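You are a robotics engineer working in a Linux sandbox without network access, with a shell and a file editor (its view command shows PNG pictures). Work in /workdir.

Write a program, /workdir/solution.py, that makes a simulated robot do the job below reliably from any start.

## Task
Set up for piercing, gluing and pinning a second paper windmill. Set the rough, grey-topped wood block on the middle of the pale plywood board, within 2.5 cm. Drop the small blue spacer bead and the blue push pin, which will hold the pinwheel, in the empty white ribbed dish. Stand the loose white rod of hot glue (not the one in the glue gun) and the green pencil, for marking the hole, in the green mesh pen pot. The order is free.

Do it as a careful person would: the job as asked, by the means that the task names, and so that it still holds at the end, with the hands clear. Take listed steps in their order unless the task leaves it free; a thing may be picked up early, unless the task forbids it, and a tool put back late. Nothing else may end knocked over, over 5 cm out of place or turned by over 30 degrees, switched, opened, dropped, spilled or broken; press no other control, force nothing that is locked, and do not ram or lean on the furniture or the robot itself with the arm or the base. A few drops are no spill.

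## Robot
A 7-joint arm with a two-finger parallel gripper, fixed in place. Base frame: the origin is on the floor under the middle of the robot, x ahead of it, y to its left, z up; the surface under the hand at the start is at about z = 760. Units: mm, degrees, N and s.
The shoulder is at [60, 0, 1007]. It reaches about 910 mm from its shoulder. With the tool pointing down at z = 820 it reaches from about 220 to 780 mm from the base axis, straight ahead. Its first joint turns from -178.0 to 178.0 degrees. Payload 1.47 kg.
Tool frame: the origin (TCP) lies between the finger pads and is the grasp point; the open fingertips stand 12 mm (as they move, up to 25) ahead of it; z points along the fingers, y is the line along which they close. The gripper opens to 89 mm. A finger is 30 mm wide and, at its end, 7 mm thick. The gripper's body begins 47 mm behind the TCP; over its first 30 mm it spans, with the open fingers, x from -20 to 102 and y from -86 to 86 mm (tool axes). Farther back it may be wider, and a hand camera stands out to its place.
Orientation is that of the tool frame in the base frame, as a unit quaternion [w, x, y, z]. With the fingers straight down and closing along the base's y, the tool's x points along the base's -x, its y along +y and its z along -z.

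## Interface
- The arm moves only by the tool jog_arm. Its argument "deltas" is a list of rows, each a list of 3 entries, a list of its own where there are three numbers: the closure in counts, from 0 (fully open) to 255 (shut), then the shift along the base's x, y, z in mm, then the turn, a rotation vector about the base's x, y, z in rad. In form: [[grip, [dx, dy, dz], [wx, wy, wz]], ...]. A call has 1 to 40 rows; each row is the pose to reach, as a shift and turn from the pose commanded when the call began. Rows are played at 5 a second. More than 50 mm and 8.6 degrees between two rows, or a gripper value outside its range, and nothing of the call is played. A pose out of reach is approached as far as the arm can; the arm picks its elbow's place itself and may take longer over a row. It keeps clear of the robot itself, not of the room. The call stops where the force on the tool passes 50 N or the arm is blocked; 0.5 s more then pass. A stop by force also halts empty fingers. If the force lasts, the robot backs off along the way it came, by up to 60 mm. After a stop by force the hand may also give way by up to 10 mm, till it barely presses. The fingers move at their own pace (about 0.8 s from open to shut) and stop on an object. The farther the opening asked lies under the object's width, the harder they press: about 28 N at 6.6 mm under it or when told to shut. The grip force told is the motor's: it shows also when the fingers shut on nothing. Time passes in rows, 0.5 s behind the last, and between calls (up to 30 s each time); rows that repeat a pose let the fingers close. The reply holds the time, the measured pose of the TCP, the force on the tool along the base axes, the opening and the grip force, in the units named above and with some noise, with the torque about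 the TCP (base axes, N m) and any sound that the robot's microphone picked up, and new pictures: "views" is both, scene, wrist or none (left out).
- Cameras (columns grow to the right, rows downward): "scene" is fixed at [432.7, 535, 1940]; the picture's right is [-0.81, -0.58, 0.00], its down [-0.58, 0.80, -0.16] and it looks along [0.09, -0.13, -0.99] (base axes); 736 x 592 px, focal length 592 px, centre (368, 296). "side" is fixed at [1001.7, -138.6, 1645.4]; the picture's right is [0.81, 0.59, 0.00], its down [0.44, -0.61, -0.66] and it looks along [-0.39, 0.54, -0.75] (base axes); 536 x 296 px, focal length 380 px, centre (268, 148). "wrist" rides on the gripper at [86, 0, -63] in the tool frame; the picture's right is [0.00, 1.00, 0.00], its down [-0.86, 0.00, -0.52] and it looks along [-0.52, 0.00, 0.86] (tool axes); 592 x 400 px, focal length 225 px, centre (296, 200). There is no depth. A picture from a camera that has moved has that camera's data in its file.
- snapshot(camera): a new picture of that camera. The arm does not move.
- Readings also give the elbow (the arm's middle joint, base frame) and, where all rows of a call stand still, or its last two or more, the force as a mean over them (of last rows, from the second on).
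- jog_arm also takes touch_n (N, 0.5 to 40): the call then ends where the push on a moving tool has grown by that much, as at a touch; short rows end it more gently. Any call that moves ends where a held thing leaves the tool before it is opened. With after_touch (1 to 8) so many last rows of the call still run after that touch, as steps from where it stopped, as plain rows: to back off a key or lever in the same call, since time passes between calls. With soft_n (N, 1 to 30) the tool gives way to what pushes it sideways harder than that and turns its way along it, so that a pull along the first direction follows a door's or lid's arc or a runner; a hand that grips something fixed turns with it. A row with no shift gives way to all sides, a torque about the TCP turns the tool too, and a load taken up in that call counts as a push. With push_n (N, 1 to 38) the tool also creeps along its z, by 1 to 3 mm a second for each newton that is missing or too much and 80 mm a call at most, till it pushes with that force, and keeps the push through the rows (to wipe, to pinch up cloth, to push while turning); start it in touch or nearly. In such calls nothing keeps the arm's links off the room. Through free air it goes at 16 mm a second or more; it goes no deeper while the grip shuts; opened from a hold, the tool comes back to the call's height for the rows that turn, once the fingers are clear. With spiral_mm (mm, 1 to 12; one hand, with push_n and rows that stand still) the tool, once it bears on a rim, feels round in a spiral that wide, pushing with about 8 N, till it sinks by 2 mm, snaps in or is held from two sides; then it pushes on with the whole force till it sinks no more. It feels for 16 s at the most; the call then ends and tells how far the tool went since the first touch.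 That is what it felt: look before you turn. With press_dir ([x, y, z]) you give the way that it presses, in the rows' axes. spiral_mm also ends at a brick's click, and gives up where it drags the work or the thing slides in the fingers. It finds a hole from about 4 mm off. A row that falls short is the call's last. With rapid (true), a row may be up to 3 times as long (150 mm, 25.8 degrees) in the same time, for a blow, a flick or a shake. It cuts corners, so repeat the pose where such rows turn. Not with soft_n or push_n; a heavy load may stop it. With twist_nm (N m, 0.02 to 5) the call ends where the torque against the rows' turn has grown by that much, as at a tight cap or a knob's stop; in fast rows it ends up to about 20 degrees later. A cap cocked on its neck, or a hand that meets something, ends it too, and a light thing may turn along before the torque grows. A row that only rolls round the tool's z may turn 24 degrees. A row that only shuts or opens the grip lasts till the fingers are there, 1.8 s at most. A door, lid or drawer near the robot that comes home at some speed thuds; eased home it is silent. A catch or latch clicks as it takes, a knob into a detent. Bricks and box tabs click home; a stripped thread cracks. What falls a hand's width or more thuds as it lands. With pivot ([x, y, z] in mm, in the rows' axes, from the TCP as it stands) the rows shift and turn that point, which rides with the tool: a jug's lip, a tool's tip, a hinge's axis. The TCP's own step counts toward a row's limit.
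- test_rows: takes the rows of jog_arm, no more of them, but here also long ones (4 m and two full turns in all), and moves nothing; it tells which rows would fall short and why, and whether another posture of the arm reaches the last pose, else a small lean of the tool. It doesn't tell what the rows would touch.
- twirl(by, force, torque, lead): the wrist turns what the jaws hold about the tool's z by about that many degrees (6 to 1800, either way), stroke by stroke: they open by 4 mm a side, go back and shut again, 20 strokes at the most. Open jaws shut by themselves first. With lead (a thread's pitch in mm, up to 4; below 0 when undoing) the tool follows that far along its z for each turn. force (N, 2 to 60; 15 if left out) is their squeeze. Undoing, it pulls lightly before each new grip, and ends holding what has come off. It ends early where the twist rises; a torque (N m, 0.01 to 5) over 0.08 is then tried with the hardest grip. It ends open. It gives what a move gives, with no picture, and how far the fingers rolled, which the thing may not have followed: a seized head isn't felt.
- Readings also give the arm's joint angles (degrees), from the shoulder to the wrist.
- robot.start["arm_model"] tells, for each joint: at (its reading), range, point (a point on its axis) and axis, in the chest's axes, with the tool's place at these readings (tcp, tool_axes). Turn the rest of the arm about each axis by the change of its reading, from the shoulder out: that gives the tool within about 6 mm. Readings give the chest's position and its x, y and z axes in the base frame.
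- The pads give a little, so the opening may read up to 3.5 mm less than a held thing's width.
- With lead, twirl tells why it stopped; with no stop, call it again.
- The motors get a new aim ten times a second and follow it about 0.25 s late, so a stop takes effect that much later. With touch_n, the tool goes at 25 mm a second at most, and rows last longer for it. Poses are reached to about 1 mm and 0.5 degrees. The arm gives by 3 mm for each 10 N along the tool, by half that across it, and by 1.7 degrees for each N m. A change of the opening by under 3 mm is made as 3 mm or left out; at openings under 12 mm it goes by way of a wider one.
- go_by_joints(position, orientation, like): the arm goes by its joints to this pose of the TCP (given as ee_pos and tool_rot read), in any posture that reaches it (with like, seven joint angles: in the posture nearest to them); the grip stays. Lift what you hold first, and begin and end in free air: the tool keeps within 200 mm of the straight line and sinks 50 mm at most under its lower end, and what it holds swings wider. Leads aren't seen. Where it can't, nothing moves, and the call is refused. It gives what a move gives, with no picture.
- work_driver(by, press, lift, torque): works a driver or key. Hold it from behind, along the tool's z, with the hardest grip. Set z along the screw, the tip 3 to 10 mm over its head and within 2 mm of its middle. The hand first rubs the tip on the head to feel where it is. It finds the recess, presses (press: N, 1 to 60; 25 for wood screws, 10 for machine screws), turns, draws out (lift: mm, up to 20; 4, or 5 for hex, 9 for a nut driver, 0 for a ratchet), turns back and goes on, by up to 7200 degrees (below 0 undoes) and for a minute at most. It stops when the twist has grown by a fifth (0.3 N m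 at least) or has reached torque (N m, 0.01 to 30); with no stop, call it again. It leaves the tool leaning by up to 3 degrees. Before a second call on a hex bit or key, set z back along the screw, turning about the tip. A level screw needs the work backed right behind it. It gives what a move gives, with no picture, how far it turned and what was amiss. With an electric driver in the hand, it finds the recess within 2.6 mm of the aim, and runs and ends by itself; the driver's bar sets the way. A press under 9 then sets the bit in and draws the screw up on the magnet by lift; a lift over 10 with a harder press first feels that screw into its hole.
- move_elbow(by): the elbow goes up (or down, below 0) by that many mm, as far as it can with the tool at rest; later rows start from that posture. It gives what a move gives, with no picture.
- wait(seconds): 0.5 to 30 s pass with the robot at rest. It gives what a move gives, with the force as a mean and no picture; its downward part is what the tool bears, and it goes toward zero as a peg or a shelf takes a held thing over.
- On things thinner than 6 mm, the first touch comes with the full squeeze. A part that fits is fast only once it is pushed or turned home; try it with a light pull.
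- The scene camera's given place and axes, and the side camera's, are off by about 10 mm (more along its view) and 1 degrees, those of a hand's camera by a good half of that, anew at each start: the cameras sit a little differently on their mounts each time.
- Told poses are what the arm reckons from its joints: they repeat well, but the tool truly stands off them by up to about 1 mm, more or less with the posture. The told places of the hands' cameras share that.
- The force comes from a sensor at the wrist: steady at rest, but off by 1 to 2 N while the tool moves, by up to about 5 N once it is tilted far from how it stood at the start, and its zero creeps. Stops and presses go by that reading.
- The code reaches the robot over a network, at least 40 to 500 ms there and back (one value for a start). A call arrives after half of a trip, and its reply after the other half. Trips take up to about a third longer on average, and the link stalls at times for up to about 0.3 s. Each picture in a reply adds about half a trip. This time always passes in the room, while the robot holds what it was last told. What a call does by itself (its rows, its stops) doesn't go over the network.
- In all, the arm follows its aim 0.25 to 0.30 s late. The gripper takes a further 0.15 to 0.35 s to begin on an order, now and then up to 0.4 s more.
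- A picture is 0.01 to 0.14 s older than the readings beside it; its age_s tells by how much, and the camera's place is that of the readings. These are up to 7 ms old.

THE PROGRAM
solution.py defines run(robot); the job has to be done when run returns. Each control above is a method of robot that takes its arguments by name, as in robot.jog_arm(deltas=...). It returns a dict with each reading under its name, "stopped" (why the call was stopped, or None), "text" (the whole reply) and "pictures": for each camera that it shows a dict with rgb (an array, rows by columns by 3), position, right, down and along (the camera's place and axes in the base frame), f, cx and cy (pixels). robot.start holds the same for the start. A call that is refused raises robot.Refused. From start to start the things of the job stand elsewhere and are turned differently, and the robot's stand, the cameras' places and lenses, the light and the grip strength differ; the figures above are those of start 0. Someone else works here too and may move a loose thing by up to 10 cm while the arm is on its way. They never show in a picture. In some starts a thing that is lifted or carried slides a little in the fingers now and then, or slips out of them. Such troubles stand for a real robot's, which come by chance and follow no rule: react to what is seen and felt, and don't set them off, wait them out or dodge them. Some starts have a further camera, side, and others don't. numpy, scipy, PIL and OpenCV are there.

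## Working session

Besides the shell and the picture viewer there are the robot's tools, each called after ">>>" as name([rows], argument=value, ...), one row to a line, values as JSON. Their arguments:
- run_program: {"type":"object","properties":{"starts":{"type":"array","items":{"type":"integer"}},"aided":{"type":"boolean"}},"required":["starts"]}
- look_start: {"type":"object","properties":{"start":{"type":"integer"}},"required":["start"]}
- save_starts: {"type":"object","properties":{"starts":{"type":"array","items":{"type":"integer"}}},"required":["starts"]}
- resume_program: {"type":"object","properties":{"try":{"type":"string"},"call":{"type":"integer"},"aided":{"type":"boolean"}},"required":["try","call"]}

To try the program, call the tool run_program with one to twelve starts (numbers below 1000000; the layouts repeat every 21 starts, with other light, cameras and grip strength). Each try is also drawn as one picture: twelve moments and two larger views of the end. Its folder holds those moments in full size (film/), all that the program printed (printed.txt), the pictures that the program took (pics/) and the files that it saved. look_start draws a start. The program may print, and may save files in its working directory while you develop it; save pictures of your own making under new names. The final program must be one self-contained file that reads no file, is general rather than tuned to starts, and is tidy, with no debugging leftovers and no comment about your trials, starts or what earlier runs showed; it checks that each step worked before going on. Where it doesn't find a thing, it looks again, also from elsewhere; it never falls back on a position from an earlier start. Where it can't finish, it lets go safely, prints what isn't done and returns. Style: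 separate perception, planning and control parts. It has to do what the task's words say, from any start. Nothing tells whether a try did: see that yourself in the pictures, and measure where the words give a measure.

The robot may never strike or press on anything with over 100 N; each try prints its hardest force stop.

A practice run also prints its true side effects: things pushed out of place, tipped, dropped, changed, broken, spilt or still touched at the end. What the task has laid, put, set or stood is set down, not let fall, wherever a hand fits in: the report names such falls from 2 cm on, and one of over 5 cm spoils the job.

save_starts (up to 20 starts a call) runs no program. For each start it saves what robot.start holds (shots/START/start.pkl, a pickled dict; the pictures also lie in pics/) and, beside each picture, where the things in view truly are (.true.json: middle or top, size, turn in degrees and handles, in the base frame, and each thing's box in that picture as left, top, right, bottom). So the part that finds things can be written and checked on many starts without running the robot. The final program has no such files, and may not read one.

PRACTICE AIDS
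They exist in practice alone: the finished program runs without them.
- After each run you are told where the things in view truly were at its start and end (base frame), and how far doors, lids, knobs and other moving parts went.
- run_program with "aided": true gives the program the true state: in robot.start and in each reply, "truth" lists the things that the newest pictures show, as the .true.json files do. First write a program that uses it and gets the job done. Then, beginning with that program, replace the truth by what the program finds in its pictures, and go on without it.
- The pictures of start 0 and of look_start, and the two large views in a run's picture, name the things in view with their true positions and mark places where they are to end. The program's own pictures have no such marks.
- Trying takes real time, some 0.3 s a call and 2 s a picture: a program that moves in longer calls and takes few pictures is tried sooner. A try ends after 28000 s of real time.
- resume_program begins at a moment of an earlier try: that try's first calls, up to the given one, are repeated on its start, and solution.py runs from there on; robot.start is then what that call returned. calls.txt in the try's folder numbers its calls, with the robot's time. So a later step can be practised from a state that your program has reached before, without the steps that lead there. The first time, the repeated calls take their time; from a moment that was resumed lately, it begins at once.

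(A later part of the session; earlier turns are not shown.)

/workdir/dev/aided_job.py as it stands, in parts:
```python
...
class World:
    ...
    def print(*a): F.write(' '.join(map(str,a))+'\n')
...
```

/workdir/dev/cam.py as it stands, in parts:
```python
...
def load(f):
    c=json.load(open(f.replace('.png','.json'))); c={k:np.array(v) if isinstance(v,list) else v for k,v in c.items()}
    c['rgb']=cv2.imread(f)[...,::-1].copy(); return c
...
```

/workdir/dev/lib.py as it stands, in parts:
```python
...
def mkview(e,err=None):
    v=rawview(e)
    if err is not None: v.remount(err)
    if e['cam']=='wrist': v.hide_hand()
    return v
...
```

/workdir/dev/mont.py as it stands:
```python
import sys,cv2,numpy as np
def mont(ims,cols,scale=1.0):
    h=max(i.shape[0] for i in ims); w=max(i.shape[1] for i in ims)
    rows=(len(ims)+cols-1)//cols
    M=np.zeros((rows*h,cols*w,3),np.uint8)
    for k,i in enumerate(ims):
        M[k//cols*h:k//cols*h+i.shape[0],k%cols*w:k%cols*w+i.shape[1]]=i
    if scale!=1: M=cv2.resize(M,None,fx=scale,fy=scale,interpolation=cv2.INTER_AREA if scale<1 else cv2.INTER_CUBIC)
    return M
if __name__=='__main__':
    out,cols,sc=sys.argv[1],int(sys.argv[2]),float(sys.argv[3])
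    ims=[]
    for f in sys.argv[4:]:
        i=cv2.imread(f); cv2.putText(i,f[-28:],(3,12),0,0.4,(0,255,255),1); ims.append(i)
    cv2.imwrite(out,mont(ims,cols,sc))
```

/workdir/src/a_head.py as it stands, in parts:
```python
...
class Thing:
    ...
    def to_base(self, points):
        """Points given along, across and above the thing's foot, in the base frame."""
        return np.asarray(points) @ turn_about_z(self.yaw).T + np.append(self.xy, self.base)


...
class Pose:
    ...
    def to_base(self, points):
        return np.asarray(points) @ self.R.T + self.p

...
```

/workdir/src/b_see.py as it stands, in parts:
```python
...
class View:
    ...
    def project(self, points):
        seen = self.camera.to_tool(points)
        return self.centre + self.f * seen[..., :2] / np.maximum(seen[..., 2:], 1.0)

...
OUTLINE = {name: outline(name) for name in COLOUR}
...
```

>>> run_program(starts=[1,4,7,10,11,12], aided=true)

```text
start 1: the program ran to its end; ended at 462 s after 267 calls; force stops 0; side effects: none; picture: runs/008_start1/film.png
truly, at the start (base frame, mm): rough wood block middle [178.0, 664.0, 782.0], turned -45.0 degrees; plywood base board middle [404.0, 609.0, 764.0], turned -27.0 degrees; spacer bead middle [374.0, 489.0, 763.0], turned -57.0 degrees; paint dish middle [585.0, 429.0, 783.0], turned 178.0 degrees; hot glue refill middle [452.0, 495.0, 763.0], turned -45.0 degrees; pen pot middle [735.0, 99.0, 809.0], turned -69.0 degrees; wooden windmill stand middle [947.0, 707.0, 782.0], turned -45.0 degrees; pencil middle [644.0, 195.0, 764.0], turned 57.0 degrees
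truly, at the end (base frame, mm): rough wood block middle [400.0, 611.0, 791.0], turned -28.0 degrees; plywood base board middle [404.0, 609.0, 764.0], turned -27.0 degrees; spacer bead middle [586.0, 427.0, 771.0], turned -48.0 degrees; paint dish middle [585.0, 429.0, 783.0], turned 178.0 degrees; push pin middle [582.0, 439.0, 773.0], turned 143.0 degrees; hot glue refill middle [739.0, 119.0, 812.0], turned 165.0 degrees; pen pot middle [733.0, 103.0, 809.0], turned -66.0 degrees; wooden windmill stand middle [947.0, 707.0, 782.0], turned -45.0 degrees; pencil middle [730.0, 122.0, 836.0], turned -119.0 degrees; bradawl middle [827.0, 266.0, 769.0], turned 133.0 degrees; glue gun switch middle [993.0, 188.0, 862.0], slid to 0.0 (shut 0.0, open 8.0); hot glue gun middle [968.0, 185.0, 810.0], turned -173.0 degrees; glue gun trigger middle [975.0, 186.0, 799.0], slid to -0.0 (shut 0.0, open 12.0); bamboo stick middle [776.0, 398.0, 762.0], turned 42.0 degrees; bamboo stick middle [746.0, 414.0, 762.0], turned 48.0 degrees
truly, parts that move: chequered pinwheel hub turns from 0 (shut) to 360 (open) degrees: 0 at the start, 0 to 0 on the way, 0 at the end; glue gun switch slides from 0 (shut) to 8 (open) mm: 0 at the start, 0 to 0 on the way, 0 at the end; glue gun trigger slides from 0 (shut) to 12 (open) mm: -0 at the start, -0 to -0 on the way, -0 at the end
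pencil: it slipped out of the fingers
pencil: the pot is not where it was
board: the board was not found
board: the board was not found
Done: block on the board, bead and pin in the dish, rod and pencil in the pot.

start 4: the program ran to its end; ended at 477 s after 241 calls; force stops 0; side effects: none; picture: runs/008_start4/film.png
truly, at the start (base frame, mm): rough wood block middle [10.0, 674.0, 782.0], turned -45.0 degrees; plywood base board middle [233.0, 624.0, 764.0], turned -135.0 degrees; paint dish middle [627.0, 233.0, 783.0], turned 111.0 degrees; push pin middle [395.0, 296.0, 764.0], turned -45.0 degrees; hot glue refill middle [417.0, 460.0, 763.0], turned -45.0 degrees; pen pot middle [723.0, 98.0, 809.0], turned 156.0 degrees; wooden windmill stand middle [912.0, 672.0, 782.0], turned -45.0 degrees; pencil middle [503.0, 388.0, 764.0], turned 107.0 degrees
truly, at the end (base frame, mm): rough wood block middle [229.0, 623.0, 791.0], turned -135.0 degrees; plywood base board middle [233.0, 624.0, 764.0], turned -135.0 degrees; paint dish middle [627.0, 233.0, 783.0], turned 111.0 degrees; push pin middle [629.0, 231.0, 778.0], turned -36.0 degrees; hot glue refill middle [728.0, 84.0, 812.0], turned 1.0 degrees; pen pot middle [722.0, 97.0, 809.0], turned 156.0 degrees; wooden windmill stand middle [912.0, 672.0, 782.0], turned -45.0 degrees; pencil middle [721.0, 81.0, 835.0], turned 106.0 degrees; bradawl middle [791.0, 230.0, 769.0], turned 133.0 degrees; hot glue gun middle [933.0, 150.0, 810.0], turned -173.0 degrees; bamboo stick middle [741.0, 362.0, 762.0], turned 42.0 degrees; bamboo stick middle [710.0, 379.0, 762.0], turned 48.0 degrees
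truly, parts that move: chequered pinwheel hub turns from 0 (shut) to 360 (open) degrees: 0 at the start, 0 to 0 on the way, 0 at the end; glue gun switch slides from 0 (shut) to 8 (open) mm: 0 at the start, 0 to 0 on the way, 0 at the end; glue gun trigger slides from 0 (shut) to 12 (open) mm: -0 at the start, -0 to -0 on the way, -0 at the end
Done: block on the board, bead and pin in the dish, rod and pencil in the pot.

start 7: the program ran to its end; ended at 394 s after 254 calls; force stops 0; side effects: none; picture: runs/008_start7/film.png
truly, at the start (base frame, mm): rough wood block middle [29.0, 703.0, 782.0], turned -45.0 degrees; plywood base board middle [323.0, 654.0, 764.0], turned -4.0 degrees; paint dish middle [687.0, 151.0, 783.0], turned -83.0 degrees; hot glue refill middle [488.0, 531.0, 763.0], turned -45.0 degrees; pen pot middle [637.0, 369.0, 809.0], turned -86.0 degrees; wooden windmill stand middle [967.0, 734.0, 782.0], turned 136.0 degrees; pencil middle [404.0, 308.0, 764.0], turned 134.0 degrees
truly, at the end (base frame, mm): rough wood block middle [326.0, 657.0, 791.0], turned -4.0 degrees; plywood base board middle [323.0, 654.0, 764.0], turned -4.0 degrees; spacer bead middle [686.0, 151.0, 771.0], turned -76.0 degrees; paint dish middle [687.0, 151.0, 783.0], turned -83.0 degrees; push pin middle [698.0, 148.0, 772.0], turned 126.0 degrees; hot glue refill middle [638.0, 371.0, 803.0], turned 43.0 degrees; pen pot middle [637.0, 369.0, 809.0], turned -87.0 degrees; wooden windmill stand middle [967.0, 734.0, 782.0], turned 136.0 degrees; pencil middle [651.0, 359.0, 836.0], turned -23.0 degrees; bamboo stick middle [781.0, 449.0, 762.0], turned 48.0 degrees; bamboo stick middle [812.0, 433.0, 762.0], turned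 42.0 degrees; bradawl middle [862.0, 301.0, 769.0], turned 133.0 degrees
truly, parts that move: glue gun trigger slides from 0 (shut) to 12 (open) mm: -0 at the start, -0 to -0 on the way, -0 at the end; chequered pinwheel hub turns from 0 (shut) to 360 (open) degrees: 0 at the start, 0 to 0 on the way, 0 at the end
pencil: the pencil is not where it was
pencil: the pot is not where it was
board: the board was not found
board: the board was not found
Done: block on the board, bead and pin in the dish, rod and pencil in the pot.

start 10: the program ran to its end; ended at 264 s after 167 calls; force stops 0; side effects: none; picture: runs/008_start10/film.png
truly, at the start (base frame, mm): rough wood block middle [171.0, 741.0, 782.0], turned -45.0 degrees; plywood base board middle [452.0, 620.0, 764.0], turned 57.0 degrees; spacer bead middle [318.0, 600.0, 763.0], turned 76.0 degrees; paint dish middle [602.0, 363.0, 783.0], turned 118.0 degrees; hot glue refill middle [452.0, 495.0, 763.0], turned -45.0 degrees; pen pot middle [743.0, 38.0, 809.0], turned 51.0 degrees; wooden windmill stand middle [947.0, 707.0, 782.0], turned -45.0 degrees; pencil middle [549.0, 118.0, 764.0], turned -69.0 degrees
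truly, at the end (base frame, mm): rough wood block middle [454.0, 622.0, 791.0], turned -124.0 degrees; plywood base board middle [452.0, 620.0, 764.0], turned 57.0 degrees; spacer bead middle [601.0, 359.0, 771.0], turned 118.0 degrees; paint dish middle [602.0, 363.0, 783.0], turned 118.0 degrees; push pin middle [603.0, 371.0, 773.0], turned 123.0 degrees; hot glue refill middle [754.0, 50.0, 812.0], turned 162.0 degrees; pen pot middle [743.0, 38.0, 809.0], turned 51.0 degrees; wooden windmill stand middle [947.0, 707.0, 782.0], turned -45.0 degrees; pencil middle [743.0, 55.0, 836.0], turned 68.0 degrees; bradawl middle [827.0, 266.0, 769.0], turned 133.0 degrees; hot glue gun middle [968.0, 185.0, 810.0], turned -173.0 degrees; glue gun trigger middle [975.0, 186.0, 799.0], slid to -0.0 (shut 0.0, open 12.0); bamboo stick middle [776.0, 398.0, 762.0], turned 42.0 degrees; bamboo stick middle [746.0, 414.0, 762.0], turned 48.0 degrees
truly, parts that move: chequered pinwheel hub turns from 0 (shut) to 360 (open) degrees: 0 at the start, 0 to 0 on the way, 0 at the end; glue gun trigger slides from 0 (shut) to 12 (open) mm: -0 at the start, -0 to -0 on the way, -0 at the end; glue gun switch slides from 0 (shut) to 8 (open) mm: 0 at the start, 0 to 0 on the way, 0 at the end
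Done: block on the board, bead and pin in the dish, rod and pencil in the pot.

start 11: the program ran to its end; ended at 433 s after 226 calls; force stops 0; side effects: none; picture: runs/008_start11/film.png
truly, at the start (base frame, mm): rough wood block middle [118.0, 671.0, 782.0], turned -45.0 degrees; plywood base board middle [377.0, 612.0, 764.0], turned -101.0 degrees; paint dish middle [592.0, 277.0, 783.0], turned -38.0 degrees; hot glue refill middle [488.0, 531.0, 763.0], turned -45.0 degrees; pen pot middle [658.0, 113.0, 809.0], turned 17.0 degrees; wooden windmill stand middle [983.0, 743.0, 782.0], turned -45.0 degrees; pencil middle [623.0, 586.0, 764.0], turned -131.0 degrees
truly, at the end (base frame, mm): rough wood block middle [375.0, 607.0, 791.0], turned -101.0 degrees; plywood base board middle [377.0, 612.0, 764.0], turned -101.0 degrees; spacer bead middle [591.0, 276.0, 771.0], turned -77.0 degrees; paint dish middle [592.0, 277.0, 783.0], turned -38.0 degrees; push pin middle [593.0, 278.0, 778.0], turned -58.0 degrees; hot glue refill middle [664.0, 98.0, 812.0], turned 4.0 degrees; pen pot middle [658.0, 113.0, 809.0], turned 17.0 degrees; wooden windmill stand middle [983.0, 743.0, 782.0], turned -45.0 degrees; pencil middle [657.0, 94.0, 837.0], turned -66.0 degrees; bradawl middle [862.0, 301.0, 769.0], turned 133.0 degrees; bamboo stick middle [781.0, 449.0, 762.0], turned 48.0 degrees; bamboo stick middle [812.0, 433.0, 762.0], turned 42.0 degrees; hot glue gun middle [1004.0, 220.0, 810.0], turned -173.0 degrees
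truly, parts that move: chequered pinwheel hub turns from 0 (shut) to 360 (open) degrees: 0 at the start, 0 to 0 on the way, 0 at the end
Not done: the pin was not seen at its place (dish).

start 12: the program ran to its end; ended at 363 s after 245 calls; force stops 0; side effects: none; picture: runs/008_start12/film.png
truly, at the start (base frame, mm): rough wood block middle [288.0, 547.0, 782.0], turned -45.0 degrees; plywood base board middle [212.0, 414.0, 764.0], turned -67.0 degrees; paint dish middle [561.0, 428.0, 783.0], turned 27.0 degrees; hot glue refill middle [417.0, 460.0, 763.0], turned -45.0 degrees; pen pot middle [644.0, 35.0, 809.0], turned 54.0 degrees; wooden windmill stand middle [905.0, 700.0, 782.0], turned 45.0 degrees; pencil middle [550.0, 242.0, 764.0], turned -54.0 degrees
truly, at the end (base frame, mm): rough wood block middle [211.0, 415.0, 791.0], turned -66.0 degrees; plywood base board middle [212.0, 415.0, 764.0], turned -67.0 degrees; paint dish middle [561.0, 428.0, 783.0], turned 27.0 degrees; push pin middle [556.0, 442.0, 772.0], turned 131.0 degrees; hot glue refill middle [642.0, 49.0, 812.0], turned -161.0 degrees; pen pot middle [644.0, 35.0, 809.0], turned 54.0 degrees; wooden windmill stand middle [905.0, 700.0, 782.0], turned 45.0 degrees; pencil middle [633.0, 48.0, 835.0], turned -79.0 degrees; bradawl middle [791.0, 230.0, 769.0], turned 133.0 degrees; hot glue gun middle [933.0, 149.0, 810.0], turned -173.0 degrees; glue gun trigger middle [940.0, 150.0, 799.0], slid to -0.0 (shut 0.0, open 12.0); bamboo stick middle [741.0, 362.0, 762.0], turned 42.0 degrees; bamboo stick middle [711.0, 378.0, 762.0], turned 48.0 degrees
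truly, parts that move: chequered pinwheel hub turns from 0 (shut) to 360 (open) degrees: 0 at the start, 0 to 0 on the way, 0 at the end; glue gun trigger slides from 0 (shut) to 12 (open) mm: -0 at the start, -0 to -0 on the way, -0 at the end; glue gun switch slides from 0 (shut) to 8 (open) mm: 0 at the start, 0 to 0 on the way, 0 at the end
pencil: the pot is not where it was
board: the board was not found
board: the board was not found
Done: block on the board, bead and pin in the dish, rod and pencil in the pot.
```

```bash
cd /workdir; cut -c1-190 runs/008_start1/dbg.txt | sed 's/np.float64//g'; for s in 4 7 10 11 12; do echo "== $s"; grep -E 'PRINT|MOVED|survey|inspect' runs/008_start$s/dbg.txt | cut -c1-200; done
```

```text
  18.0 survey#4 4 pot:0.63/1.0/8 dish:0.92/1.0/6 block:0.86/1.0/4 board:1.00/1.0/5 rod:1.00/1.0/5 pencil:0.83/1.0/13 bead:0.29/1.0/5 pin:0.22/1.0/6 8s
  18.0 GRASP bead [369.4, 490.6, 784.8] az 61 tilt 0 gap 30.0 cost 1.1 1.0s
  35.6   refresh#5 bead:0.29/1.0/1
  35.6   hover bead [373.3, 489.2, 784.8] az 61 tilt 0 gap 30.0 cost 1.1
  41.1   refresh#6 bead:0.28/1.0/1
  50.4   picked gap 11.1 z 785.8
  55.1   inhand bead [-3.0, -0.5, 2.4] tilt 1 gap 11.1
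  55.1   refresh#7 dish:0.76/0.7/2
  55.1   hover dish [586.8, 428.5, 802.0] az 60 tilt 0 gap 20.0 cost 1.1
  59.1   lowered True [-0.2, 0.1, -0.1] [-0.1, 0.2, 0.3] gap 11.1
  69.3   refresh#8 dish:0.76/1.0/3
  69.3 inspect#8 dish ['bead'] [(113, (1.0))]  
  69.3 GRASP pin [424.6, 333.5, 784.8] az 48 tilt 0 gap 30.0 cost 2.2 1.0s
  74.4   refresh#9 pin:0.31/1.0/5
  74.4   hover pin [426.2, 328.3, 784.8] az 48 tilt 0 gap 30.0 cost 2.2
  79.8   refresh#10 pin:0.33/1.0/3
  89.2   picked gap 8.4 z 785.8
  95.2   inhand pin [2.9, 0.2, 1.4] tilt 93 gap 8.4
  95.2   refresh#11 dish:0.74/0.7/2
  95.2   hover dish [584.6, 430.6, 802.0] az 40 tilt 0 gap 20.0 cost 2.2
  99.2   lowered True [-0.0, -0.4, -0.8] [0.1, 0.1, 0.2] gap 8.4
 109.1   refresh#12 dish:0.75/1.0/3
 109.1 inspect#12 dish ['bead', 'pin'] [(238, (1.6))]  
 109.1 GRASP block [174.3, 665.9, 794.5] az 134 tilt 0 gap 76.0 cost 0.5 0.4s
 116.3   refresh#13 block:0.92/1.0/1
 116.3   hover block [177.6, 663.3, 794.5] az 134 tilt 0 gap 76.0 cost 0.5
 121.3   refresh#14 block:0.90/1.0/0
 129.5   picked gap 48.1 z 794.5
 132.3   hover board [399.7, 611.3, 803.5] az 152 tilt 0 gap 68.0 cost 0.3
 138.5   lowered True [0.3, 0.1, 0.7] [0.1, 0.4, -1.8] gap 48.1
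 150.0   refresh#15 block:0.80/1.0/2
 150.0   refresh#15 board:1.00/0.8/3
 150.0 inspect#15 board ['bead', 'block', 'pin']   [-4.0, 2.0, 27.0]
 150.0 GRASP rod [423.4, 472.6, 789.1] az 45 tilt 30 gap 26.0 cost 5.7 1.8s
 155.8   refresh#16 rod:0.99/1.0/2
 155.8   hover rod [427.9, 472.4, 789.1] az 45 tilt 30 gap 26.0 cost 5.7
 161.2   refresh#17 rod:0.92/1.0/2
 170.4   picked gap 6.7 z 790.2
 178.7   inhand rod [-1.6, 0.4, 1.6] tilt 18 gap 6.7
 178.7   refresh#18 pot:0.54/0.8/0
 180.7   inhand rod [-1.1, 0.0, 1.6] tilt 18 gap 6.7
 180.7   refresh#19 pot:0.51/0.8/0
 180.7   hover pot [734.4, 95.0, 866.2] az -100 tilt 40 gap 15.0 cost 5.1
 191.8   lowered True [0.4, 0.3, -8.3] [-1.9, 1.2, 1.5] gap 6.7
 202.3   refresh#20 pot:0.83/1.0/2
 202.3 inspect#20 pot ['bead', 'block', 'pin', 'rod']  [('rod', [0.2, 0.9, 0.6], 21, 19)] 
 202.3 GRASP pencil [609.7, 164.9, 789.1] az 56 tilt 30 gap 26.0 cost 2.4 2.7s
 211.2   refresh#21 pencil:0.98/1.0/6
 211.2 GRASP pencil [619.8, 160.0, 789.1] az 56 tilt 30 gap 26.0 cost 2.4 2.8s
 215.6   refresh#22 pencil:0.95/1.0/6
 215.6   hover pencil [619.7, 159.8, 789.1] az 56 tilt 30 gap 26.0 cost 2.4
 221.0   refresh#23 pencil:0.88/1.0/4
 230.2   picked gap 7.6 z 789.9
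 235.6 PRINT pencil: it slipped out of the fingers
 244.1   MOVED pencil [644.0, 195.0, 764.0] [667.0, 181.0, 764.0] tilt 68
 251.0 survey#27 4 pot:0.65/1.0/8 dish:0.94/1.0/5 block:0.74/1.0/5 pencil:0.77/1.0/12 5s
 251.0 GRASP pencil [629.6, 174.0, 789.1] az 18 tilt 30 gap 26.0 cost 2.2 2.9s
 267.0   refresh#28 pencil:0.98/1.0/7
 267.0   hover pencil [626.8, 169.2, 789.1] az 18 tilt 30 gap 26.0 cost 2.2
 272.5   refresh#29 pencil:0.94/1.0/5
 282.3   picked gap 6.7 z 790.1
 290.4   inhand pencil [-4.7, 0.6, -1.4] tilt 85 gap 6.7
 290.4 PRINT pencil: the pot is not where it was
 309.3   MOVED rod [735.0, 115.0, 812.0] [739.0, 119.0, 812.0] tilt 19
 309.3   MOVED pot [735.0, 99.0, 809.0] [733.0, 103.0, 809.0] tilt 0
 309.3   MOVED pencil [718.0, 128.0, 965.0] [730.0, 122.0, 836.0] tilt 78
 315.4 survey#34 4 pot:0.60/1.0/9 dish:0.93/1.0/6 block:0.74/1.0/6 5s
 333.6 survey#38 8 pot:0.64/1.0/3 dish:0.87/1.0/5 block:0.69/1.0/4 10s
 353.6 survey#42 12 pot:0.64/1.0/3 dish:0.88/1.0/5 block:0.69/1.0/4 14s
 375.0   refresh#43 pot:0.79/1.0/2
 375.0 inspect#43 pot ['bead', 'block', 'pencil', 'pin', 'rod']  [('rod', [-0.5, 1.7, 1.1], 20, 19), ('pencil', [4.1, 14.9, 14.2], 12, 78)] 
 385.6 survey#47 4 pot:0.60/1.0/9 dish:0.93/1.0/6 block:0.75/1.0/5 2s
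 393.6   refresh#48 dish:0.78/1.0/3
 393.6 inspect#48 dish ['bead', 'block', 'pencil', 'pin', 'rod'] [(241, (1.6))]  
 393.6 PRINT board: the board was not found
 407.6 survey#52 4 pot:0.59/1.0/9 dish:0.93/1.0/6 block:0.74/1.0/5 2s
 423.1 survey#56 8 pot:0.64/1.0/3 dish:0.88/1.0/5 block:0.69/1.0/5 5s
 438.4 survey#60 12 pot:0.64/1.0/3 dish:0.88/1.0/5 block:0.69/1.0/5 8s
 438.4 PRINT board: the board was not found
 455.6 survey#64 4 pot:0.59/1.0/9 dish:0.92/1.0/6 block:0.75/1.0/5 3s
 461.8   refresh#65 pot:0.78/1.0/2
 461.8 inspect#65 pot ['bead', 'block', 'pencil', 'pin', 'rod']  [('rod', [-0.8, 1.2, 0.9], 20, 19), ('pencil', [1.4, 15.0, 13.6], 14, 78)] 
 461.8 PRINT Done: block on the board, bead and pin in the dish, rod and pencil in the pot.
== 4
  21.9 survey#4 4 pot:0.66/1.0/8 dish:0.98/1.0/4 block:0.90/1.0/7 board:1.00/1.0/3 rod:1.00/1.0/4 pencil:0.93/1.0/9 bead:0.26/1.0/4 pin:0.22/1.0 8s
  72.2 inspect#8 dish ['bead'] [(113, np.float64(1.0))]  
 113.4 inspect#12 dish ['bead'] [(184, np.float64(1.9))]  
 127.9 survey#16 4 pot:0.67/1.0/8 dish:0.98/1.0/4 block:0.90/1.0/7 board:1.00/1.0/3 rod:1.00/1.0/5 pencil:0.94/1.0/9 7s
 149.8 survey#20 8 pot:0.68/1.0/6 dish:0.98/1.0/4 block:0.91/1.0/3 board:1.00/1.0/3 rod:1.00/1.0/4 pencil:0.93/1.0/9 15s
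 175.3 survey#24 12 pot:0.69/1.0/6 dish:0.97/1.0/3 block:0.91/1.0/3 board:1.00/1.0/3 rod:1.00/1.0/3 pencil:0.95/1.0/8 20s
 201.5 inspect#25 dish ['bead'] [(182, np.float64(1.9))]  
 214.7 survey#29 4 pot:0.65/1.0/8 dish:0.98/1.0/4 block:0.90/1.0/7 board:1.00/1.0/3 rod:1.00/1.0/5 pencil:0.94/1.0/9 8s
 236.9 survey#33 8 pot:0.68/1.0/3 dish:0.98/1.0/4 block:0.91/1.0/3 board:1.00/1.0/3 rod:1.00/1.0/4 pencil:0.93/1.0/9 14s
 262.5 survey#37 12 pot:0.69/1.0/3 dish:0.97/1.0/3 block:0.92/1.0/3 board:1.00/1.0/3 rod:1.00/1.0/3 pencil:0.94/1.0/7 21s
 288.6 inspect#38 dish ['bead', 'pin'] [(193, np.float64(1.8))]  
 300.4 survey#42 4 pot:0.65/1.0/8 dish:0.98/1.0/4 block:0.90/1.0/7 board:1.00/1.0/3 rod:1.00/1.0/5 pencil:0.94/1.0/9 8s
 347.6 inspect#45 board ['bead', 'block', 'pin']   [-4.0, -1.0, 27.0]
 405.7 inspect#50 pot ['bead', 'block', 'pin', 'rod']  [('rod', [-2.1, 4.2, -0.7], 25, 22)] 
 461.1   MOVED rod [724.0, 83.0, 812.0] [728.0, 84.0, 812.0] tilt 21
 461.1 inspect#54 pot ['bead', 'block', 'pencil', 'pin', 'rod']  [('rod', [-0.6, 2.3, 0.0], 23, 21), ('pencil', [-2.9, -13.8, 14.6], 14, 56)] 
 464.1 inspect#55 dish ['bead', 'block', 'pencil', 'pin', 'rod'] [(190, np.float64(1.8))]  
 469.3 inspect#56 board ['bead', 'block', 'pencil', 'pin', 'rod']   [-4.0, -1.0, 27.0]
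 476.5 inspect#57 pot ['bead', 'block', 'pencil', 'pin', 'rod']  [('rod', [-1.5, 3.2, -0.7], 25, 21), ('pencil', [0.5, -14.4, 15.8], 10, 56)] 
 476.5 PRINT Done: block on the board, bead and pin in the dish, rod and pencil in the pot.
== 7
  15.7 survey#3 3 pot:0.61/1.0/2 dish:0.99/1.0/2 block:0.93/1.0/4 board:1.00/1.0/3 rod:1.00/1.0/3 pencil:0.84/1.0/9 bead:0.28/1.0/2 pin:0.24/1.0/4 6s
  63.1 inspect#7 dish ['bead'] [(121, np.float64(1.0))]  
 101.1 inspect#11 dish ['bead', 'pin'] [(233, np.float64(1.7))]  
 144.2 inspect#14 board ['bead', 'block', 'pin']   [3.0, 3.0, 27.0]
 189.3 inspect#18 pot ['bead', 'block', 'pin', 'rod']  [('rod', [-0.9, 1.3, -0.6], 25, 22)] 
 202.9   MOVED pencil [404.0, 308.0, 764.0] [462.0, 292.0, 764.0] tilt 0
 202.9 PRINT pencil: the pencil is not where it was
 218.9 survey#23 3 pot:0.64/1.0/2 dish:0.99/1.0/2 block:0.80/1.0/9 pencil:0.80/1.0/9 4s
 256.9 PRINT pencil: the pot is not where it was
 274.2   MOVED rod [648.0, 361.0, 812.0] [638.0, 371.0, 803.0] tilt 42
 274.2   MOVED pencil [641.0, 347.0, 957.0] [651.0, 359.0, 836.0] tilt 58
 280.2 survey#29 3 pot:0.61/1.0/2 dish:0.99/1.0/3 block:0.81/1.0/10 4s
 292.8 survey#32 6 pot:0.64/1.0/1 dish:0.95/1.0/2 block:0.77/1.0/7 8s
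 309.4 survey#35 9 pot:0.64/1.0/1 dish:0.96/1.0/2 block:0.77/1.0/7 10s
 324.3 inspect#36 pot ['bead', 'block', 'pencil', 'pin', 'rod']  [('rod', [0.7, 1.7, 0.8], 41, 42), ('pencil', [10.8, -3.0, 11.1], 19, 58)] 
 334.0 survey#39 3 pot:0.62/1.0/2 dish:0.99/1.0/3 block:0.81/1.0/10 2s
 341.2 inspect#40 dish ['bead', 'block', 'pencil', 'pin', 'rod'] [(227, np.float64(1.8))]  
 341.2 PRINT board: the board was not found
 352.0 survey#43 3 pot:0.61/1.0/2 dish:0.99/1.0/2 block:0.82/1.0/5 2s
 361.9 survey#46 6 pot:0.64/1.0/1 dish:0.94/1.0/2 block:0.77/1.0/7 4s
 374.3 survey#49 9 pot:0.64/1.0/1 dish:0.96/1.0/2 block:0.77/1.0/7 5s
 374.3 PRINT board: the board was not found
 388.2 survey#52 3 pot:0.61/1.0/2 dish:0.99/1.0/3 block:0.82/1.0/9 2s
 393.8 inspect#53 pot ['bead', 'block', 'pencil', 'pin', 'rod']  [('rod', [0.8, 1.8, 0.8], 41, 42), ('pencil', [10.3, -2.8, 10.3], 21, 58)] 
 393.8 PRINT Done: block on the board, bead and pin in the dish, rod and pencil in the pot.
== 10
  17.7 survey#4 4 pot:0.69/1.0/2 dish:0.97/1.0/3 block:0.90/1.0/1 board:1.00/1.0/3 rod:1.00/1.0/4 pencil:0.77/1.0/5 bead:0.26/1.0/2 pin:0.21/1.0/2 7s
  69.2 inspect#8 dish ['bead'] [(103, np.float64(1.0))]  
 105.4 inspect#12 dish ['bead', 'pin'] [(201, np.float64(1.5))]  
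 146.8 inspect#15 board ['bead', 'block', 'pin']   [2.0, 2.0, 27.0]
 193.7 inspect#19 pot ['bead', 'block', 'pin', 'rod']  [('rod', [0.5, -0.9, 0.6], 21, 20)] 
 250.9   MOVED rod [748.0, 53.0, 812.0] [754.0, 50.0, 812.0] tilt 20
 250.9 inspect#23 pot ['bead', 'block', 'pencil', 'pin', 'rod']  [('rod', [-0.2, -0.3, 0.7], 21, 20), ('pencil', [2.3, 2.8, 2.7], 32, 58)] 
 255.3 inspect#24 dish ['bead', 'block', 'pencil', 'pin', 'rod'] [(201, np.float64(1.5))]  
 258.7 inspect#25 board ['bead', 'block', 'pencil', 'pin', 'rod']   [2.0, 2.0, 27.0]
 264.1 inspect#26 pot ['bead', 'block', 'pencil', 'pin', 'rod']  [('rod', [-0.4, -0.5, 0.7], 21, 20), ('pencil', [1.3, 2.4, 2.3], 33, 58)] 
 264.1 PRINT Done: block on the board, bead and pin in the dish, rod and pencil in the pot.
== 11
  16.7 survey#3 3 pot:0.62/1.0/3 dish:0.99/1.0/4 block:0.91/1.0/8 board:1.00/1.0/6 rod:0.99/1.0/5 pencil:0.74/1.0/13 bead:0.25/1.0/4 pin:0.23/1.0 6s
  66.0 inspect#7 dish ['bead'] [(109, np.float64(1.0))]  
 106.7 inspect#11 dish ['bead'] [(131, np.float64(1.5))]  
 117.5 survey#14 3 pot:0.62/1.0/3 dish:0.99/1.0/4 block:0.90/1.0/8 board:1.00/1.0/6 rod:0.99/1.0/5 pencil:0.73/1.0/13 6s
 134.4 survey#17 6 pot:0.65/1.0/2 dish:0.97/1.0/4 block:0.93/1.0/4 board:1.00/1.0/5 rod:1.00/1.0/3 pencil:0.85/1.0/8 10s
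 155.2 survey#20 9 pot:0.66/1.0/2 dish:0.98/1.0/4 block:0.93/1.0/4 board:1.00/1.0/5 rod:1.00/1.0/3 pencil:0.85/1.0/8 16s
 176.7 inspect#21 dish ['bead'] [(121, np.float64(1.4))]  
 188.7 survey#24 3 pot:0.62/1.0/3 dish:0.99/1.0/4 block:0.90/1.0/8 board:1.00/1.0/6 rod:0.99/1.0/4 pencil:0.73/1.0/13 6s
 205.5 survey#27 6 pot:0.65/1.0/2 dish:0.97/1.0/4 block:0.93/1.0/4 board:1.00/1.0/5 rod:1.00/1.0/4 pencil:0.85/1.0/8 11s
 227.0 survey#30 9 pot:0.65/1.0/2 dish:0.98/1.0/4 block:0.93/1.0/4 board:1.00/1.0/5 rod:1.00/1.0/4 pencil:0.85/1.0/8 16s
 249.0 inspect#31 dish ['bead'] [(121, np.float64(1.5))]  
 260.3 survey#34 3 pot:0.63/1.0/3 dish:0.99/1.0/4 block:0.91/1.0/8 board:1.00/1.0/6 rod:0.99/1.0/5 pencil:0.73/1.0/12 6s
 309.2 inspect#38 board ['bead', 'block']   [-2.0, -5.0, 27.0]
 362.1 inspect#42 pot ['bead', 'block', 'rod']  [('rod', [-1.9, 0.7, -0.2], 24, 21)] 
 419.4 inspect#46 pot ['bead', 'block', 'pencil', 'rod']  [('rod', [-1.9, 1.1, -0.2], 24, 21), ('pencil', [7.2, -9.4, 9.3], 21, 60)] 
 422.4 inspect#47 dish ['bead', 'block', 'pencil', 'rod'] [(124, np.float64(1.4))]  
 426.1 inspect#48 board ['bead', 'block', 'pencil', 'rod']   [-2.0, -5.0, 27.0]
 431.9 inspect#49 pot ['bead', 'block', 'pencil', 'rod']  [('rod', [-0.4, -0.2, 0.6], 21, 21), ('pencil', [4.4, -10.2, 9.7], 20, 60)] 
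 431.9 PRINT Not done: the pin was not seen at its place (dish).
== 12
  16.4 survey#4 4 pot:0.67/1.0/2 dish:1.00/1.0/3 block:0.88/1.0/4 board:0.96/1.0/2 rod:1.00/1.0/3 pencil:0.97/1.0/5 bead:0.27/1.0/3 pin:0.22/1.0 7s
  60.7 inspect#8 dish ['bead'] [(120, np.float64(1.0))]  
  95.7 inspect#12 dish ['bead', 'pin'] [(103, np.float64(2.1)), (123, np.float64(1.0))]  
 127.6 inspect#15 board ['bead', 'block', 'pin']   [-1.0, 0.0, 27.0]
 174.5 inspect#19 pot ['bead', 'block', 'pin', 'rod']  [('rod', [-1.0, -1.2, -0.2], 24, 22)] 
 202.0 PRINT pencil: the pot is not where it was
 219.0   MOVED rod [638.0, 48.0, 812.0] [642.0, 49.0, 812.0] tilt 21
 219.0   MOVED pencil [619.0, 46.0, 966.0] [633.0, 48.0, 835.0] tilt 61
 227.0 survey#26 4 pot:0.64/1.0/3 dish:1.00/1.0/3 block:0.63/1.0/3 5s
 243.8 survey#30 8 pot:0.68/1.0/1 dish:0.99/1.0/2 block:0.63/1.0/3 9s
 261.2 survey#34 12 pot:0.68/1.0/1 dish:0.99/1.0/2 block:0.67/1.0/1 13s
 279.4 inspect#35 pot ['bead', 'block', 'pencil', 'pin', 'rod']  [('rod', [-2.1, -0.5, -0.0], 23, 21), ('pencil', [-2.0, 16.6, 16.0], 9, 61)] 
 290.1 survey#39 4 pot:0.64/1.0/3 dish:1.00/1.0/3 block:0.64/1.0/3 2s
 297.3 inspect#40 dish ['bead', 'block', 'pencil', 'pin', 'rod'] [(111, np.float64(2.2)), (120, np.float64(1.0))]  
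 297.3 PRINT board: the board was not found
 313.0 survey#44 4 pot:0.64/1.0/3 dish:0.99/1.0/3 block:0.63/1.0/2 2s
 326.9 survey#48 8 pot:0.68/1.0/2 dish:0.99/1.0/3 block:0.61/1.0/2 5s
 339.9 survey#52 12 pot:0.68/1.0/2 dish:0.99/1.0/3 block:0.66/1.0/2 7s
 339.9 PRINT board: the board was not found
 358.3 survey#56 4 pot:0.65/1.0/2 dish:1.00/1.0/3 block:0.64/1.0/3 2s
 362.4 inspect#57 pot ['bead', 'block', 'pencil', 'pin', 'rod']  [('rod', [-3.0, 0.7, 0.6], 21, 21), ('pencil', [-7.0, 14.1, 15.6], 10, 61)] 
 362.4 PRINT Done: block on the board, bead and pin in the dish, rod and pencil in the pot.
```

```bash
cd /workdir; cat > /tmp/t7.py <<'EOF'
import sys; sys.path.insert(0,'dev')
from lib import *
from mont import mont
ims=[]
for s in (1,7,12,4,10,11):
    L=pickle.load(open(f'runs/008_start{s}/log.pkl','rb'))
    e=[e for e in L if e['tag'].startswith('settle place hover pencil') or e['tag'].startswith('place hover look pencil')][-1]
    v=mkview(e); W=pickle.loads(e['world']); pot=Thing(**W['things']['pot'])
    i=e['pic']['rgb'][...,::-1].copy(); i[v.hidden]//=2
    for p in v.project(pot.to_base(OUTLINE['pot'][0])): cv2.circle(i,tuple(p.astype(int).tolist()),1,(255,255,0))
    ims.append(i)
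cv2.imwrite('view/a.png',mont(ims,3,0.9))
EOF
python3 /tmp/t7.py
```

```text
Traceback (most recent call last):
  File "/tmp/t7.py", line 7, in <module>
    e=[e for e in L if e['tag'].startswith('settle place hover pencil') or e['tag'].startswith('place hover look pencil')][-1]
      ~~~~~~~~~~~~~~~~~~~~~~~~~~~~~~~~~~~~~~~~~~~~~~~~~~~~~~~~~~~~~~~~~~~~~~~~~~~~~~~~~~~~~~~~~~~~~~~~~~~~~~~~~~~~~~~~~~~~^^^^
IndexError: list index out of range
```

View /workdir/view/a.png

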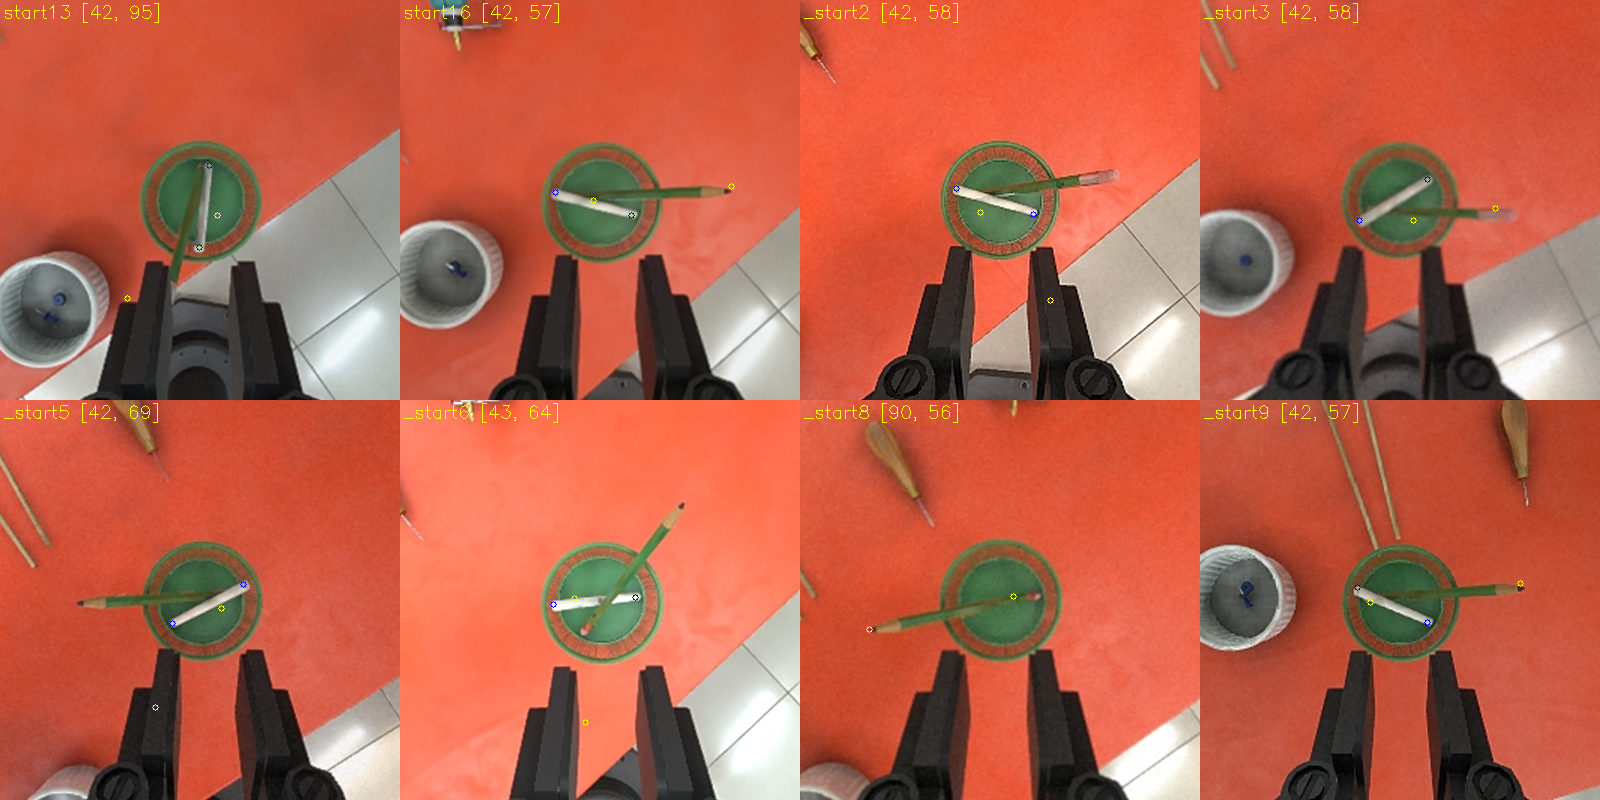

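```bash
cd /workdir; python3 -c "
import pickle
print([e['tag'] for e in pickle.load(open('runs/008_start12/log.pkl','rb'))][3:24])"; sed -i "s/e\['tag'\].startswith('settle place hover pencil') or e\['tag'\].startswith('place hover look pencil')/'place' in e['tag'] and 'pencil' in e['tag']/" /tmp/t7.py; python3 /tmp/t7.py
```

```text
['settle survey sweep None', 'settle survey calibrate None', 'pick new hover bead', 'settle new pick bead', 'place new hover bead', 'run settle inspect bead', 'pick new hover pin', 'settle new pick pin', 'place new hover pin', 'run settle inspect pin', 'pick new hover block', 'settle new pick block', 'run settle inspect block', 'pick new hover rod', 'settle new pick rod', 'place new hover rod', 'run settle inspect rod', 'pick new hover pencil', 'settle new pick pencil', 'place new hover pencil', 'settle survey sweep pencil']
```

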